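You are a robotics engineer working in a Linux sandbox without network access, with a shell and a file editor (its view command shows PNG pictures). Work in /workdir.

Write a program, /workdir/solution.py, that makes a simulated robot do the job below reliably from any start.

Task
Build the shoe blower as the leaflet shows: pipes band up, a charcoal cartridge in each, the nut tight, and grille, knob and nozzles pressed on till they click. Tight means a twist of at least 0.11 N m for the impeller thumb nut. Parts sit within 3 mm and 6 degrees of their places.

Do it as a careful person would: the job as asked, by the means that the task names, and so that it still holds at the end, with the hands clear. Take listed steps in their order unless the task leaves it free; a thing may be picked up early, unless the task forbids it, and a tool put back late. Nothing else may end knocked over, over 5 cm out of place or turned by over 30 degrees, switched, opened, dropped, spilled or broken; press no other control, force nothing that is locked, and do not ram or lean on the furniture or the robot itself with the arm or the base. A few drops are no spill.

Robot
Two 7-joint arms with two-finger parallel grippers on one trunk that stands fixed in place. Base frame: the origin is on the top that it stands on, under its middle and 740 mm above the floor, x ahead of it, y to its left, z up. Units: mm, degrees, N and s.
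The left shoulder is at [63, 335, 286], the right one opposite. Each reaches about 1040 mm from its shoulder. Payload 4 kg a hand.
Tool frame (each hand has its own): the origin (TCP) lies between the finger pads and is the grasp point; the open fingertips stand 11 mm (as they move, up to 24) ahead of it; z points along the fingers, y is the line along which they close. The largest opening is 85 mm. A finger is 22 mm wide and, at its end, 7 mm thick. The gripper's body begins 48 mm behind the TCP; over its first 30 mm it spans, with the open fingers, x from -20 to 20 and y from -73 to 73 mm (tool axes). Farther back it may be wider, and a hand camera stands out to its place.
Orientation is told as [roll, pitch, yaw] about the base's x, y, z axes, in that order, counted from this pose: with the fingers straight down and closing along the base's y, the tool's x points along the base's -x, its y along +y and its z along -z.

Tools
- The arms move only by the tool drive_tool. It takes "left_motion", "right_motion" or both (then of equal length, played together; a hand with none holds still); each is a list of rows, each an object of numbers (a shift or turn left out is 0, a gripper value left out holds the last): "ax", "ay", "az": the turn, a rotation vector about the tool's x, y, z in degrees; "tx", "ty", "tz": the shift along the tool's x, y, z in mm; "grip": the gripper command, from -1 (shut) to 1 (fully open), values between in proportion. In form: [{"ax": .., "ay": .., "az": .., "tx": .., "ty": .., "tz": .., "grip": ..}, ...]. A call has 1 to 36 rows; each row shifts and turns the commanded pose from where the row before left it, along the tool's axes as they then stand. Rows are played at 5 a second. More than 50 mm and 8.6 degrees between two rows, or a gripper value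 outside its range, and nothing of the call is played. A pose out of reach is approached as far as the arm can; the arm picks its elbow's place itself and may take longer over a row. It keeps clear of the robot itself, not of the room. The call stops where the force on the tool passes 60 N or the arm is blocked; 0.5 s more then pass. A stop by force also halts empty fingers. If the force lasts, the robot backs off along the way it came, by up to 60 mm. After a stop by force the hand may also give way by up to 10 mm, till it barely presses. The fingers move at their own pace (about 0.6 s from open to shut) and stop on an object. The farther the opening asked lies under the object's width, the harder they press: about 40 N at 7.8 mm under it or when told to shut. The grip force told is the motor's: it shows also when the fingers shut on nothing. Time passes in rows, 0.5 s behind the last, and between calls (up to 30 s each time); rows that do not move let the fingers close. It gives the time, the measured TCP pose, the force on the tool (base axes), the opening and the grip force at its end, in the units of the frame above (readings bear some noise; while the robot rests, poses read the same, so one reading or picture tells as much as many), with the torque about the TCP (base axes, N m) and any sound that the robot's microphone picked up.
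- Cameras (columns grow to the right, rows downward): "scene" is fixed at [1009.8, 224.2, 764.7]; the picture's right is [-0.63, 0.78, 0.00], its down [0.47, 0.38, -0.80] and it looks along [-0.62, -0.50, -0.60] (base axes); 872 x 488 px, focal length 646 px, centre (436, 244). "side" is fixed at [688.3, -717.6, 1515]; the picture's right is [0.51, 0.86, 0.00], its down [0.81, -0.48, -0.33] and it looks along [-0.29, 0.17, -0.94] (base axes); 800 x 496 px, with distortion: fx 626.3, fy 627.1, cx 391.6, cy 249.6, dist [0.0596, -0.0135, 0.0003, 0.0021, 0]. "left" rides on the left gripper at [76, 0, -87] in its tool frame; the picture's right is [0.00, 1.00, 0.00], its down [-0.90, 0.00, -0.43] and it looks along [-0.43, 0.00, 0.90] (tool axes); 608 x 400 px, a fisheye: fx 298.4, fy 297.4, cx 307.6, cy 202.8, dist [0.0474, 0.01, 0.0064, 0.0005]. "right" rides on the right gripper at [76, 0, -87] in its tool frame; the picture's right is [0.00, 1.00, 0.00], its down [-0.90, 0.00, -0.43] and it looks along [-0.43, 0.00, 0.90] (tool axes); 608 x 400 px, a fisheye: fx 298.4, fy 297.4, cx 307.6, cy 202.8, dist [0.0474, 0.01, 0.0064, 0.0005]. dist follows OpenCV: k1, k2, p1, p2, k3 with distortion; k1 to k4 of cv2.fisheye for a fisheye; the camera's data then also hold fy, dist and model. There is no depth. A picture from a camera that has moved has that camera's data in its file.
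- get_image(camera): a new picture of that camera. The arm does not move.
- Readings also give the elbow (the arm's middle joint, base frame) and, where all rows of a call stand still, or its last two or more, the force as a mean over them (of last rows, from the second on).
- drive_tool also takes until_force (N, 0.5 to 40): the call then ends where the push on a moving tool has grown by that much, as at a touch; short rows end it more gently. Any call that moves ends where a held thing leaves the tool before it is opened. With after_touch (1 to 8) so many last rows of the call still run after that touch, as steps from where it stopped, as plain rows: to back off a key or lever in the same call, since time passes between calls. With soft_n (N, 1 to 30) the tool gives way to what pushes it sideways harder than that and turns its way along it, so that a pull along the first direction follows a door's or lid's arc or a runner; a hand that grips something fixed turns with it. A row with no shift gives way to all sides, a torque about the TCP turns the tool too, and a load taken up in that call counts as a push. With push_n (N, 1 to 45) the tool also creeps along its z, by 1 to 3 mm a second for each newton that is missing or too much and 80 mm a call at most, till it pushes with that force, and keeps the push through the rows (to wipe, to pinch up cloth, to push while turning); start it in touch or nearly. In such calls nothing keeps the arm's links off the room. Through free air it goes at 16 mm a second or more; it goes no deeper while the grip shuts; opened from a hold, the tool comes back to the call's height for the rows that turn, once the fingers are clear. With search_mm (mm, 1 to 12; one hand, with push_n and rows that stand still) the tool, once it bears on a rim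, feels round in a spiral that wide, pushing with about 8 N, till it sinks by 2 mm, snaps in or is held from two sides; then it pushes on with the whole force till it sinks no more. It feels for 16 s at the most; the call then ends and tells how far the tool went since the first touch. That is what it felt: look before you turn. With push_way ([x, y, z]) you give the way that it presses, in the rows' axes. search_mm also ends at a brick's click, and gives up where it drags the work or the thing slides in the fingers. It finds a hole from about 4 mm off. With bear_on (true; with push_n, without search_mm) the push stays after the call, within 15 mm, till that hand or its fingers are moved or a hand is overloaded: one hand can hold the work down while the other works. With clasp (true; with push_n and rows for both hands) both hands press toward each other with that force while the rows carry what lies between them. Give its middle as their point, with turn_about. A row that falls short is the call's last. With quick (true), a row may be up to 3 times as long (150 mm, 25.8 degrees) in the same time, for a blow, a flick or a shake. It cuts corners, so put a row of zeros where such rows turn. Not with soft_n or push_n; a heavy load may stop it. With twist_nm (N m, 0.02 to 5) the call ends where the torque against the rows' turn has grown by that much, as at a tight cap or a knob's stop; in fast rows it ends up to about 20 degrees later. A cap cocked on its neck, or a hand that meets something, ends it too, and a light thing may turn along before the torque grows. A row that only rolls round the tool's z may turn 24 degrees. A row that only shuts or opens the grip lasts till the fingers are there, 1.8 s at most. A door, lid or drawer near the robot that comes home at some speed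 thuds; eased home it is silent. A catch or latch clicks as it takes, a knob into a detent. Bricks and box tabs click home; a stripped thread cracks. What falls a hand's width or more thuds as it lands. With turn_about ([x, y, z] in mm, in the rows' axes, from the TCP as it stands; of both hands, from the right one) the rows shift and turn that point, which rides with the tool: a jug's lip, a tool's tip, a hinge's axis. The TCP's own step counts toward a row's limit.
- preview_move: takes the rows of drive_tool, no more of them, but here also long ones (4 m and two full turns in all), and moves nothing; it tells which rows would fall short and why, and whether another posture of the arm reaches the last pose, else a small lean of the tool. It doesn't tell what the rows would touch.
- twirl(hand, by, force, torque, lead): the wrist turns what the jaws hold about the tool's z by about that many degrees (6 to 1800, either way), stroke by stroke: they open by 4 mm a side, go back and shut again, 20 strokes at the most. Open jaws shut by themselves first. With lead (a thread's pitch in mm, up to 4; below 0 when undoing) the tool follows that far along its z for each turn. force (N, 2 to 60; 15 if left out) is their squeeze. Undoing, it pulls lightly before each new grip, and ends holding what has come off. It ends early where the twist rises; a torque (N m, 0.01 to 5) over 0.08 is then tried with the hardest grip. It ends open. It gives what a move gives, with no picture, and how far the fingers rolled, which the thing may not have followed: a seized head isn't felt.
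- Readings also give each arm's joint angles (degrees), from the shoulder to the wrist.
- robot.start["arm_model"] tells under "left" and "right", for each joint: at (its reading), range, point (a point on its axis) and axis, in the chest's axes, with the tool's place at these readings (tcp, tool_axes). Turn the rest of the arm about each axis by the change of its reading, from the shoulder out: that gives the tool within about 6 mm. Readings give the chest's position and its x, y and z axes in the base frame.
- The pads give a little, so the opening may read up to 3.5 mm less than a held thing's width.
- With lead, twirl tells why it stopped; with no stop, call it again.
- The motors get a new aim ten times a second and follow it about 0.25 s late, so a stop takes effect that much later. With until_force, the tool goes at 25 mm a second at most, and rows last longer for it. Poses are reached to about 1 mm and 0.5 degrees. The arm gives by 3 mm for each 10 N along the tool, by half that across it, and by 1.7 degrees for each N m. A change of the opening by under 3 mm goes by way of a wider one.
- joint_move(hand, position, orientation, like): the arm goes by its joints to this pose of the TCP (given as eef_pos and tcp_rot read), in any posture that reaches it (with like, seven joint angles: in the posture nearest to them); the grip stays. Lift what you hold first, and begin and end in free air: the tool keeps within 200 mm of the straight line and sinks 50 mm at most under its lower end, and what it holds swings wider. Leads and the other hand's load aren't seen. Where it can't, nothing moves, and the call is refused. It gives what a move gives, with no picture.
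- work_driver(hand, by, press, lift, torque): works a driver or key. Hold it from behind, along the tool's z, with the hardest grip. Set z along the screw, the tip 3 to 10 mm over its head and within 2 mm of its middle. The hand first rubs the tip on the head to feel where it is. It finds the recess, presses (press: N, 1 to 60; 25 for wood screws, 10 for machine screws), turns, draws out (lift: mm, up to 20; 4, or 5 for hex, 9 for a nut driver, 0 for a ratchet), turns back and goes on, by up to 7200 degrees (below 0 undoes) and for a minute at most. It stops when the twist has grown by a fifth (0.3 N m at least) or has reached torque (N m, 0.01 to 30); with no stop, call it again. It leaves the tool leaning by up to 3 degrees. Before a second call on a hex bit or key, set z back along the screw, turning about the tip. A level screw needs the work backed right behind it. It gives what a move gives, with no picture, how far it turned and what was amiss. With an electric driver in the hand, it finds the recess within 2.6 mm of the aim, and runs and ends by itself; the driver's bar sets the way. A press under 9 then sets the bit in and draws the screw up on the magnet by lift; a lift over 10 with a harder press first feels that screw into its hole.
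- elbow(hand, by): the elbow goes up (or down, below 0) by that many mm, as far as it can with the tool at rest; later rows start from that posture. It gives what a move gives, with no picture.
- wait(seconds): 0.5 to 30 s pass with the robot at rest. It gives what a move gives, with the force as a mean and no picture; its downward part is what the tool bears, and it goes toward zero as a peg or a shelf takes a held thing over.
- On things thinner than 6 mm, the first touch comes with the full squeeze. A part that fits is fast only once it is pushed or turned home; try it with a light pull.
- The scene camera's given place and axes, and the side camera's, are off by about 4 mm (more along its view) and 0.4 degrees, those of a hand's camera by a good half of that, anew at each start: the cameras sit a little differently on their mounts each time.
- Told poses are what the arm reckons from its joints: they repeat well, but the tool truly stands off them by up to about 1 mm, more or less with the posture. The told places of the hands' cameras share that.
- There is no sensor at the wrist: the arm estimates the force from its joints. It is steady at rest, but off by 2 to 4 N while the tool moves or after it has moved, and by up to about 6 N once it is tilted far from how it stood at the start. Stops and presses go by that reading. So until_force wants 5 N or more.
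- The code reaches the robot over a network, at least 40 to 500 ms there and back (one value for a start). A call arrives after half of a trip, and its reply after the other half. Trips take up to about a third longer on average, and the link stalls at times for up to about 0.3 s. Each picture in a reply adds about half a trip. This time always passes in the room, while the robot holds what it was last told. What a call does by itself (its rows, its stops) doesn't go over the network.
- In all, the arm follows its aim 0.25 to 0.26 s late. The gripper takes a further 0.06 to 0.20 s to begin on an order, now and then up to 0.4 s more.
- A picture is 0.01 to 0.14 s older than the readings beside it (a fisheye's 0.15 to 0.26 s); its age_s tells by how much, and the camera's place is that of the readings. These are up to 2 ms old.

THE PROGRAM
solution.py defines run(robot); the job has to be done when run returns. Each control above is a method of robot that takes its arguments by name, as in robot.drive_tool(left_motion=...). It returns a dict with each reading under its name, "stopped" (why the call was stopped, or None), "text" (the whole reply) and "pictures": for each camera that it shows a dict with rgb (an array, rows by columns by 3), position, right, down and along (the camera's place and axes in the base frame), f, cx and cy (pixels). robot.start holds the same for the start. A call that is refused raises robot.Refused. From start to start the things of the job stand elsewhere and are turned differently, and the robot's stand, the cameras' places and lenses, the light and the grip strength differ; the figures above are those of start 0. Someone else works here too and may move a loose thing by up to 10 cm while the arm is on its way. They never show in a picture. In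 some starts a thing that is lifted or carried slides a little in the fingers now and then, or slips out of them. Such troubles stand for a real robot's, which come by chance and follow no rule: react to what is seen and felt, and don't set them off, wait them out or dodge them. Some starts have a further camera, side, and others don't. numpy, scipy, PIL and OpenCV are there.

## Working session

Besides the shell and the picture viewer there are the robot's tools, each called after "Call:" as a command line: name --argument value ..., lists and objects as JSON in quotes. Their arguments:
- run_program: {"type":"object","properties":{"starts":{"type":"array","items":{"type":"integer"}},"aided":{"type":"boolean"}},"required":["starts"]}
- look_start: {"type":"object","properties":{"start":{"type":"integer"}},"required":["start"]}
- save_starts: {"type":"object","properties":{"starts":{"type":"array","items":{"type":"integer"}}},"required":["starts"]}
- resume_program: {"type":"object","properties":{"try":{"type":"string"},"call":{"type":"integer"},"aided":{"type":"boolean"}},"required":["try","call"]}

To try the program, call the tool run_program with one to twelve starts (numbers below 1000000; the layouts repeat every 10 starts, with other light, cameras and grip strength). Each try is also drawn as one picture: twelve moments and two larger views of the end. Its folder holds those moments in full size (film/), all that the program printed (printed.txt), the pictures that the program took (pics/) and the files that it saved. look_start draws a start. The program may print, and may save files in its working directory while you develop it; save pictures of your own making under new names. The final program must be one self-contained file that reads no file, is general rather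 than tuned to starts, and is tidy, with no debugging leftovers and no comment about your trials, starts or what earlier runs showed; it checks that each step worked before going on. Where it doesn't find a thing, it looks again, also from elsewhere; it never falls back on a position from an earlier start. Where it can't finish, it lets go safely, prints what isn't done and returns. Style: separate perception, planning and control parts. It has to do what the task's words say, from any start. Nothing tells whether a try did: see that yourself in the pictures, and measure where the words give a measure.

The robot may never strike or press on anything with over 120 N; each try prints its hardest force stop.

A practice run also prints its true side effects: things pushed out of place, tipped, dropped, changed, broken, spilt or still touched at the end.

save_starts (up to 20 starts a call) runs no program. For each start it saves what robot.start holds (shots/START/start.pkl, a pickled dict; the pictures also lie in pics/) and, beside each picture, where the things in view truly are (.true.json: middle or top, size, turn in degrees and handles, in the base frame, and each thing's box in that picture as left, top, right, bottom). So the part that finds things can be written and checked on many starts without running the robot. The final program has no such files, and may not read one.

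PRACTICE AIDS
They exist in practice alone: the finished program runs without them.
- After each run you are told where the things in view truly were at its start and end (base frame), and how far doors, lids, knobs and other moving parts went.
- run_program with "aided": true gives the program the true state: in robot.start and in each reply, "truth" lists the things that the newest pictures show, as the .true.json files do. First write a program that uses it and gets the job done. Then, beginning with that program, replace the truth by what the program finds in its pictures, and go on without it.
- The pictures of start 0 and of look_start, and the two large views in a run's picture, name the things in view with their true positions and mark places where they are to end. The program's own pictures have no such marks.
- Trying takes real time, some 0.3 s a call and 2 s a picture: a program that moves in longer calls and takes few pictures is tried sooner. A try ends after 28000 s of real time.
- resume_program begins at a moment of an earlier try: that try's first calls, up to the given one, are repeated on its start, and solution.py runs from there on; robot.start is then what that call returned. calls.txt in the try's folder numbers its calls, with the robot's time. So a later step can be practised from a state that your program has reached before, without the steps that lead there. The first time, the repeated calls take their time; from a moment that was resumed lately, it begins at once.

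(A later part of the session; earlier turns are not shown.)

View /workdir/runs/030_start145/film.png

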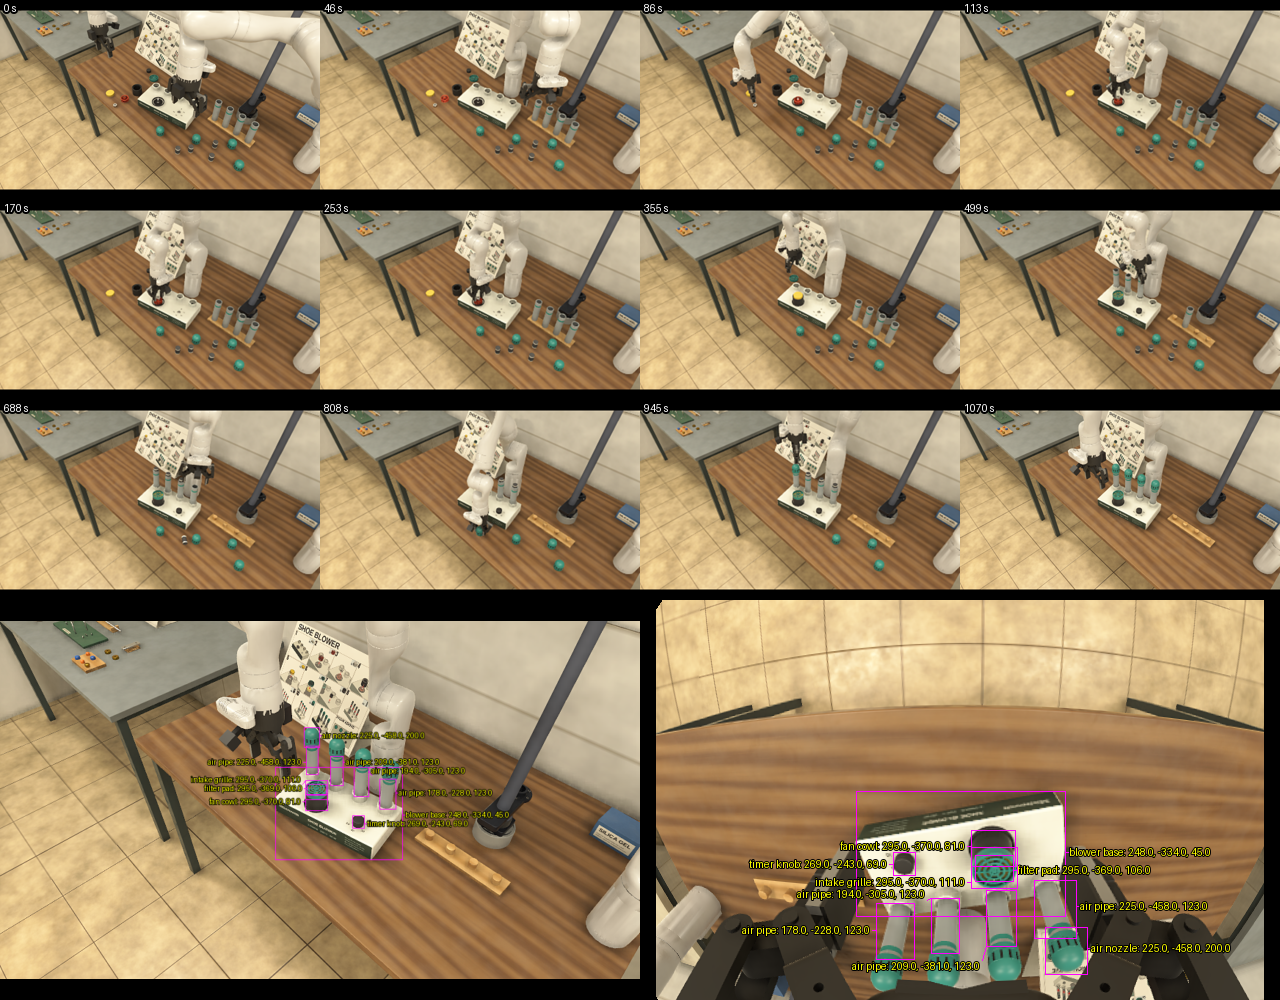

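```bash
cd /workdir/runs/030_start145; ls pics | grep png | tr '\n' ' ' | cut -c1-3500; echo; sed -n 345,500p calls.txt | awk '{printf "%s:%s:%s  ", $1,$2,$4} END{print ""}'
```

```text
000_left.png 000_right.png 000_scene.png 000_side.png 006_right.png 009_right.png 011_right.png 014_right.png 016_right.png 019_right.png 021_right.png 024_right.png 026_right.png 030_right.png 032_right.png 038_right.png 041_right.png 043_right.png 046_right.png 048_right.png 050_right.png 053_right.png 056_right.png 059_right.png 061_right.png 067_right.png 069_right.png 072_right.png 074_right.png 076_right.png 078_right.png 081_right.png 084_right.png 086_right.png 154_right.png 157_right.png 159_right.png 163_right.png 165_right.png 167_right.png 169_right.png 172_right.png 174_right.png 177_right.png 179_right.png 181_right.png 186_right.png 188_right.png 190_right.png 192_right.png 194_right.png 197_right.png 200_right.png 202_right.png 206_right.png 208_right.png 210_right.png 212_right.png 214_right.png 217_right.png 220_right.png 223_right.png 225_right.png 229_right.png 231_right.png 234_right.png 236_right.png 238_right.png 241_right.png 244_right.png 246_right.png 251_right.png 253_right.png 255_right.png 257_right.png 259_right.png 261_right.png 263_right.png 265_right.png 268_right.png 271_right.png 273_right.png 278_right.png 280_right.png 282_right.png 284_right.png 286_right.png 288_right.png 291_right.png 294_right.png 296_right.png 298_right.png 302_right.png 304_right.png 306_right.png 308_right.png 311_right.png 313_right.png 315_right.png 318_right.png 320_right.png 322_right.png 326_right.png 328_right.png 331_right.png 333_right.png 335_right.png 337_right.png 340_right.png 342_right.png 344_right.png 349_right.png 352_right.png 354_right.png 356_right.png 358_right.png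 361_right.png 363_right.png 365_right.png 369_right.png 372_right.png 374_right.png 376_right.png 378_right.png 380_right.png 383_right.png 385_right.png 387_right.png 392_right.png 398_right.png 400_right.png 402_right.png 407_right.png 409_right.png 411_right.png 414_right.png 416_right.png 418_right.png 421_right.png 423_right.png 425_right.png 429_right.png 431_right.png 436_right.png 438_right.png 441_right.png 443_right.png 445_right.png 475_right.png 477_right.png 480_right.png 485_right.png 487_right.png 490_right.png 492_right.png 494_right.png 496_right.png 498_right.png 501_right.png 503_right.png 505_right.png 510_right.png 515_right.png 517_right.png 519_right.png 521_right.png 523_right.png 563_right.png 565_right.png 567_right.png 571_right.png 573_right.png 575_right.png 577_right.png 579_right.png 581_right.png 583_right.png 586_right.png 588_right.png 592_right.png 595_right.png 597_right.png 601_right.png 603_right.png 606_right.png 608_right.png 610_right.png 612_right.png 615_right.png 617_right.png 620_right.png 622_right.png 625_right.png 628_right.png 630_right.png 634_right.png 636_right.png 638_right.png 640_right.png 642_right.png 644_right.png 646_right.png 648_right.png 651_right.png 654_right.png 656_right.png 660_right.png 662_right.png 664_right.png 666_right.png 669_right.png 671_right.png 673_right.png 676_right.png 678_right.png 681_right.png 

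345:610.8:drive_tool  346:612.5:drive_tool  347:613.7:drive_tool  348:615.1:wait  349:615.2:get_image  350:617.4:drive_tool  351:618.9:drive_tool  352:620.3:drive_tool  353:623.7:drive_tool  354:623.8:get_image  355:627.9:drive_tool  356:627.9:get_image  357:635.1:drive_tool  358:635.2:get_image  359:636.3:drive_tool  360:638.1:drive_tool  361:639.3:drive_tool  362:640.6:wait  363:640.7:get_image  364:642.8:drive_tool  365:642.9:get_image  366:647.6:drive_tool  367:647.7:get_image  368:650.2:drive_tool  369:650.2:get_image  370:651.4:drive_tool  371:651.5:get_image  372:656.1:drive_tool  373:656.1:get_image  374:657.4:drive_tool  375:658.6:drive_tool  376:658.7:get_image  377:662.6:drive_tool  378:662.8:get_image  379:664.7:drive_tool  380:664.8:get_image  381:666.6:drive_tool  382:667.8:drive_tool  383:669.2:wait  384:669.3:get_image  385:671.4:drive_tool  386:671.5:get_image  387:674.7:drive_tool  388:676.2:drive_tool  389:677.5:drive_tool  390:679.9:drive_tool  391:680.0:get_image  392:684.0:drive_tool  393:684.1:get_image  394:688.2:drive_tool  395:688.3:get_image  396:691.3:drive_tool  397:691.4:get_image  398:695.6:drive_tool  399:695.7:get_image  400:699.6:preview_move  401:703.0:drive_tool  402:707.0:preview_move  403:709.8:drive_tool  404:710.8:drive_tool  405:712.1:wait  406:719.9:drive_tool  407:721.3:drive_tool  408:723.8:drive_tool  409:724.9:drive_tool  410:725.9:drive_tool  411:727.8:drive_tool  412:730.2:elbow  413:731.5:drive_tool  414:732.8:elbow  415:733.8:drive_tool  416:734.9:drive_tool  417:736.1:drive_tool  418:737.5:wait  419:738.9:drive_tool  420:740.2:drive_tool  421:743.0:drive_tool  422:744.7:elbow  423:747.2:drive_tool  424:748.8:drive_tool  425:749.9:drive_tool  426:751.3:drive_tool  427:754.7:drive_tool  428:754.7:get_image  429:759.0:drive_tool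  430:759.1:get_image  431:766.4:drive_tool  432:766.5:get_image  433:767.5:drive_tool  434:769.3:drive_tool  435:770.5:drive_tool  436:771.9:wait  437:772.0:get_image  438:774.1:drive_tool  439:774.1:get_image  440:780.4:drive_tool  441:782.7:elbow  442:782.8:get_image  443:785.2:drive_tool  444:785.3:get_image  445:786.4:drive_tool  446:786.5:get_image  447:787.6:drive_tool  448:787.7:get_image  449:792.6:drive_tool  450:792.8:get_image  451:793.9:drive_tool  452:795.0:drive_tool  453:795.1:get_image  454:799.3:drive_tool  455:799.4:get_image  456:801.6:drive_tool  457:801.8:get_image  458:804.9:drive_tool  459:806.5:drive_tool  460:807.9:wait  461:808.0:get_image  462:811.1:drive_tool  463:812.1:drive_tool  464:813.4:drive_tool  465:816.9:drive_tool  466:817.0:get_image  467:821.0:drive_tool  468:821.2:get_image  469:825.1:drive_tool  470:825.3:get_image  471:828.4:drive_tool  472:828.5:get_image  473:832.8:drive_tool  474:832.9:get_image  475:839.4:preview_move  476:843.6:drive_tool  477:846.6:preview_move  478:849.6:drive_tool  479:851.1:drive_tool  480:852.5:wait  481:858.6:drive_tool  482:860.3:elbow  483:861.5:drive_tool  484:862.9:drive_tool  485:864.0:drive_tool  486:865.1:elbow  487:866.3:drive_tool  488:868.9:drive_tool  489:870.5:drive_tool  490:871.4:drive_tool  491:872.6:drive_tool  492:875.2:drive_tool  493:877.0:elbow  494:878.2:drive_tool  495:879.7:drive_tool  496:881.1:wait  497:883.9:drive_tool  498:884.9:elbow  499:886.1:drive_tool  500:887.4:elbow  
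```

```bash
cd /workdir/runs/030_start145; python3 - <<'E'
import glob,re
from PIL import Image, ImageDraw
fs=sorted(glob.glob('pics/*_right.png'))
fs=[f for f in fs if 402<=int(f[5:8])<=523]
W,H=304,200
n=len(fs); c=6; r=(n+c-1)//c
im=Image.new('RGB',(W*c,H*r))
d=ImageDraw.Draw(im)
for i,f in enumerate(fs):
    im.paste(Image.open(f).convert('RGB').resize((W,H)),((i%c)*W,(i//c)*H))
    d.text(((i%c)*W+3,(i//c)*H+3),f[5:8],fill=(255,0,0))
im.save('/tmp/s145.png'); print(n,im.size)
E
```

```text
36 (1824, 1200)
```

View /tmp/s145.png

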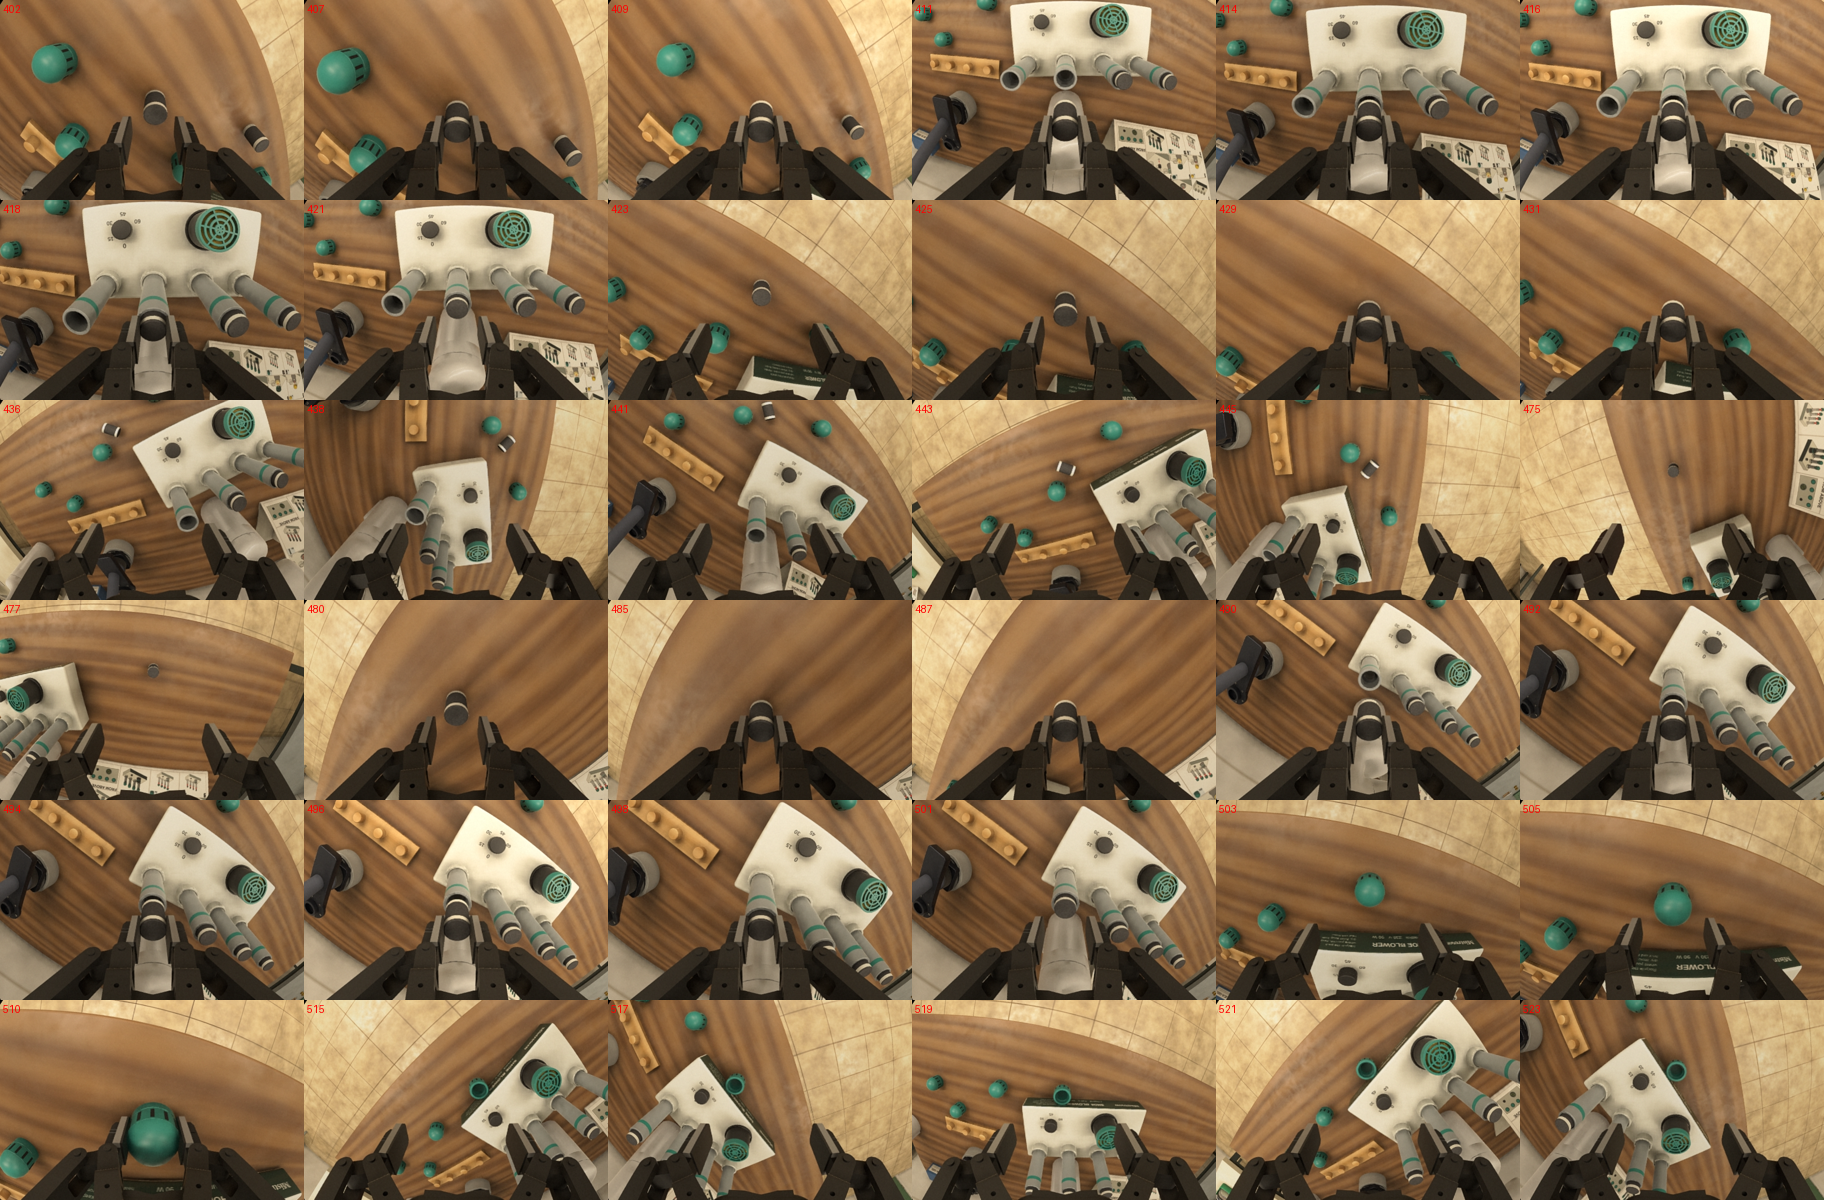

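```bash
cd /workdir; grep -n "robot.wait\|\.wait(" solution.py; grep -n "def clasp" -A40 solution.py | head -80; for s in 135 136 137 138 139 141 144 146; do echo "== $s"; awk '$4=="wait"{printf "%s(%ds) ", $1,$2} END{print ""}' runs/030_start$s/calls.txt; done
```

```text
1375:            self.order(self.robot.wait, seconds=0.8)
1369:    def clasp(self, opening):
1370-        """Closes the fingers toward this opening and waits until they stand still."""
1371-        with suppress(Dropped):
1372-            self.grip(opening)
1373-        for _ in range(5):
1374-            before = self.read("opening")
1375-            self.order(self.robot.wait, seconds=0.8)
1376-            if abs(before - self.read("opening")) < 0.6:
1377-                break
1378-
1379-    def twist(self, torque):
1380-        """Gives what is between the fingers a short clockwise turn; tells whether it held against this torque."""
1381-        self.order(self.robot.twirl, hand=self.side, by=24, torque=torque)
1382-        return "torque asked" in (self.reading["stopped"] or "")
1383-
1384-    def holds(self, opening):
1385-        """Whether the fingers still press on something of this width."""
1386-        return self.read("opening") > opening - 4 and self.read("grasp_force") > 1.5
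1387-
1388-    def reset(self, pose):
1389-        """Goes by the joints to this pose, in a posture like the one that the arm began in."""
1390-        angles = Rotation.from_matrix(pose.axes @ np.diag([-1.0, 1.0, -1.0])).as_euler("xyz", degrees=True)
1391-        like = [*self.robot.start[f"{self.side}_joint angles"][:6], 0.0]
1392-        self.order(self.robot.joint_move, hand=self.side, position=pose.at.tolist(), orientation=angles.tolist(),
1393-                   like=like)
1394-
1395-
1396-# ------------------------------------------------------------------ The job
1397-
1398-TOUCH = 9.0                      # the push that counts as a touch
1399-PRESSES = (15.0, 22.0, 30.0)     # the pushes that are tried in turn on a part that has to click
1400-NUT_PINCH = 17.0                 # an opening at which the fingers slip on the nut before they can strip it
1401-NUT_TIGHT, NUT_FIRM = 0.15, 0.22  # the twist that the nut has to hold, and the one that it is then given
1402-
1403-
1404-class BaseMoved(Trouble):
1405-    """The base is no longer where it was."""
1406-
1407-
1408-class Missing(Trouble):
1409-    """A thing was looked for everywhere in vain."""
== 135
31(79s) 50(111s) 129(354s) 152(391s) 177(428s) 199(463s) 224(507s) 244(546s) 268(588s) 289(626s) 308(659s) 332(701s) 353(738s) 373(773s) 399(821s) 420(862s) 446(908s) 481(962s) 
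== 136
25(65s) 46(96s) 122(325s) 144(360s) 168(393s) 186(424s) 206(455s) 227(491s) 251(534s) 272(571s) 291(603s) 314(637s) 335(675s) 354(708s) 376(743s) 398(777s) 420(817s) 448(863s) 476(906s) 
== 137
27(68s) 48(99s) 124(328s) 145(360s) 146(362s) 147(363s) 148(365s) 170(394s) 189(423s) 209(455s) 228(487s) 251(521s) 271(553s) 291(584s) 312(618s) 333(652s) 352(684s) 373(719s) 395(756s) 425(806s) 451(847s) 
== 138
29(63s) 53(92s) 128(303s) 153(332s) 154(333s) 176(358s) 200(386s) 220(415s) 241(446s) 260(476s) 281(504s) 302(533s) 326(568s) 347(597s) 368(626s) 382(650s) 402(679s) 423(713s) 444(745s) 483(790s) 
== 139
27(63s) 46(89s) 124(312s) 147(343s) 166(368s) 185(392s) 204(421s) 227(456s) 248(489s) 271(518s) 295(549s) 316(583s) 336(614s) 355(642s) 376(671s) 406(714s) 432(753s) 459(789s) 
== 141
28(74s) 49(109s) 130(384s) 151(418s) 152(420s) 176(459s) 197(494s) 219(532s) 238(567s) 258(607s) 279(643s) 299(678s) 321(719s) 342(757s) 361(790s) 380(824s) 407(873s) 434(920s) 463(967s) 
== 144
31(70s) 56(99s) 135(316s) 159(348s) 179(373s) 200(398s) 221(428s) 242(467s) 266(504s) 286(535s) 305(562s) 327(602s) 348(633s) 367(662s) 389(693s) 408(722s) 433(761s) 456(795s) 483(829s) 
== 146
25(59s) 51(90s) 126(306s) 151(336s) 152(337s) 172(362s) 194(389s) 215(420s) 237(458s) 258(492s) 281(522s) 302(550s) 321(580s) 340(609s) 362(639s) 381(666s) 404(701s) 430(738s) 457(773s) 
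```

```bash
cd /workdir; python3 - <<'E'
import glob
from PIL import Image, ImageDraw
W,H=190,125
starts=[135,136,138,144]
im=Image.new('RGB',(W*10,H*2*len(starts)))
d=ImageDraw.Draw(im)
for k,s in enumerate(starts):
    rows=[l.split() for l in open(f'runs/030_start{s}/calls.txt')]
    fs=sorted(glob.glob(f'runs/030_start{s}/pics/*_right.png'))
    fs=[f for f in fs if not f.endswith('000_right.png')]
    gi=[i for i,r in enumerate(rows) if r[3]=='get_image']
    print(s,len(fs),len(gi))
    off=len(gi)-len(fs)
    sel=[]
    for j,i in enumerate(gi):
        if i>0 and rows[i-1][3]=='wait' and 0<=j-off<len(fs): sel.append((rows[i][0],fs[j-off]))
    for n,(c,f) in enumerate(sel[:20]):
        x,y=(n%10)*W,(k*2+n//10)*H
        im.paste(Image.open(f).convert('RGB').resize((W,H)),(x,y))
        d.text((x+3,y+3),f'{s}:{c} p{f[-13:-10]}',fill=(255,0,0))
im.save('/tmp/grasps.png')
E
```

```text
135 187 187
136 184 184
138 185 185
144 185 185
```

View /tmp/grasps.png

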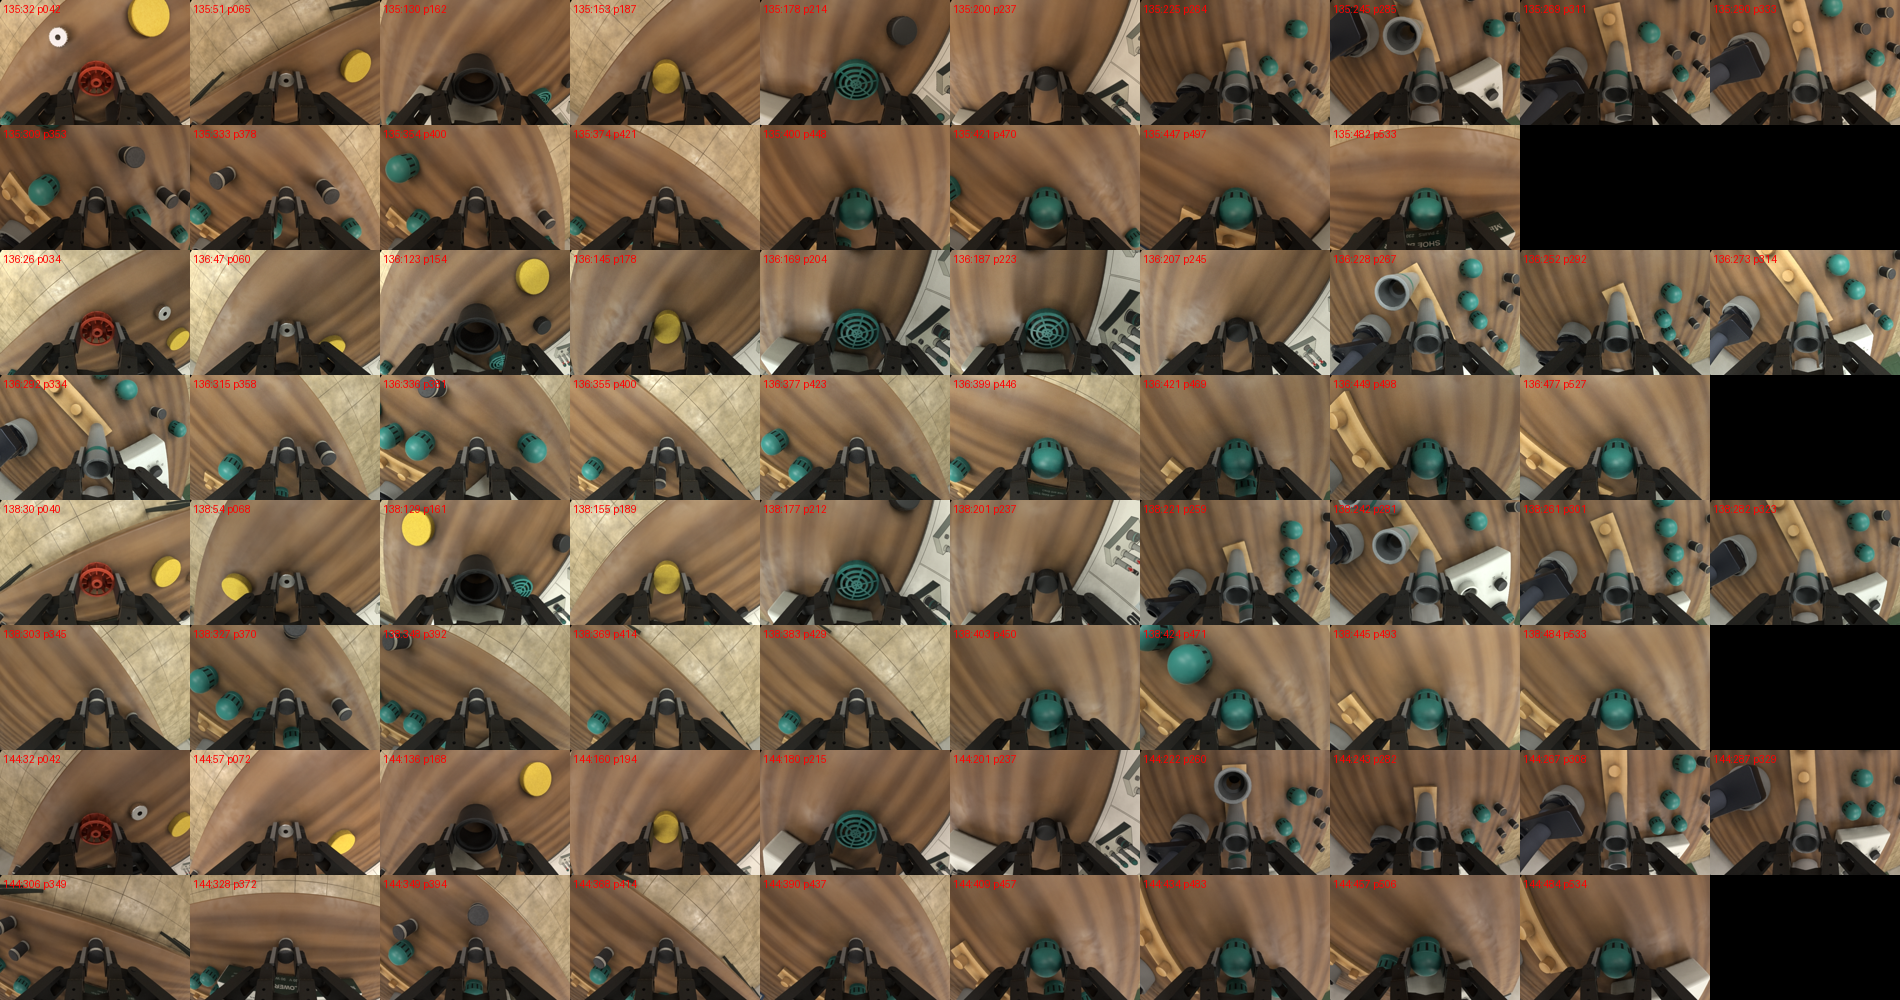

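```bash
cd /workdir; python3 - <<'E'
import glob
from PIL import Image, ImageDraw
W,H=228,150
jobs=[(136,204,223),(138,414,429),(144,349,437)]
cells=[]
for s,a,b in jobs:
    fs=[f for f in sorted(glob.glob(f'runs/030_start{s}/pics/*_right.png')) if a<=int(f[-13:-10])<=b]
    cells+= [(s,f) for f in fs]
    while len(cells)%8: cells.append(None)
im=Image.new('RGB',(W*8,H*(len(cells)//8)))
d=ImageDraw.Draw(im)
for n,c in enumerate(cells):
    if c:
        x,y=(n%8)*W,(n//8)*H
        im.paste(Image.open(c[1]).convert('RGB').resize((W,H)),(x,y))
        d.text((x+3,y+3),f'{c[0]} p{c[1][-13:-10]}',fill=(255,0,0))
im.save('/tmp/regrips.png'); print(im.size)
E
```

```text
(1824, 1050)
```

View /tmp/regrips.png

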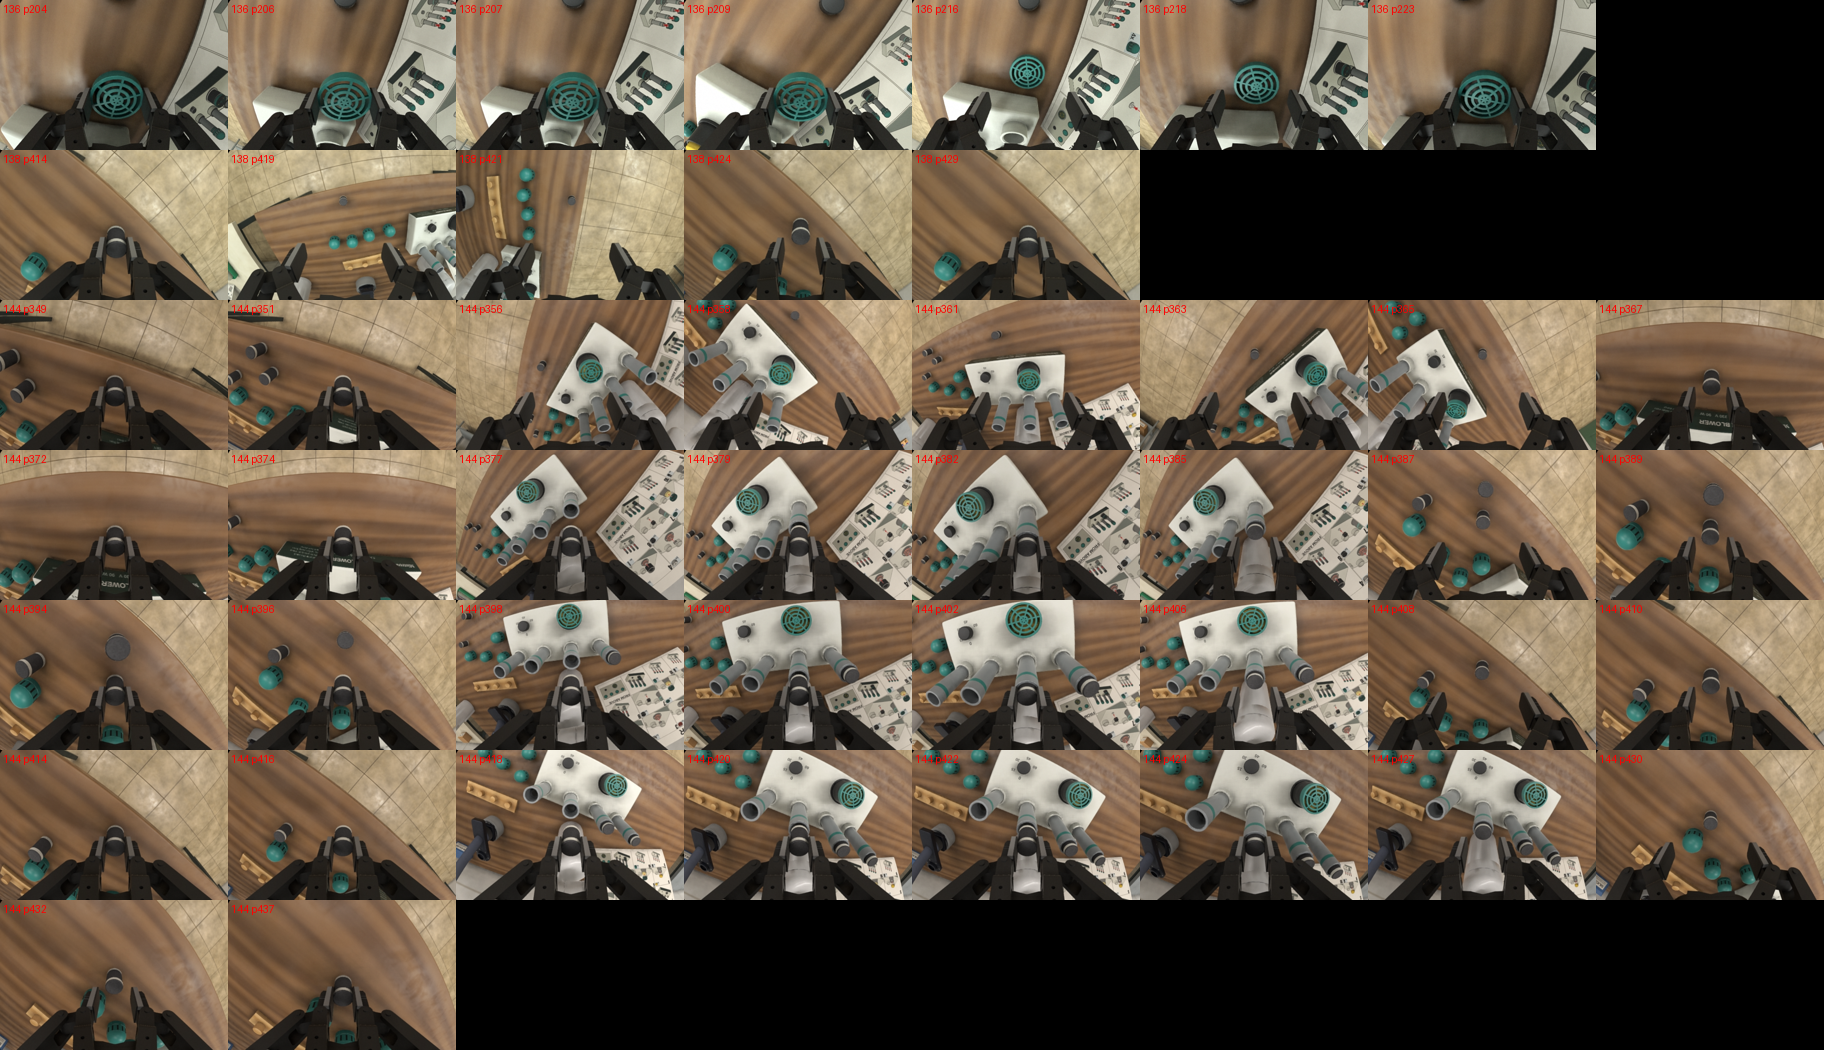

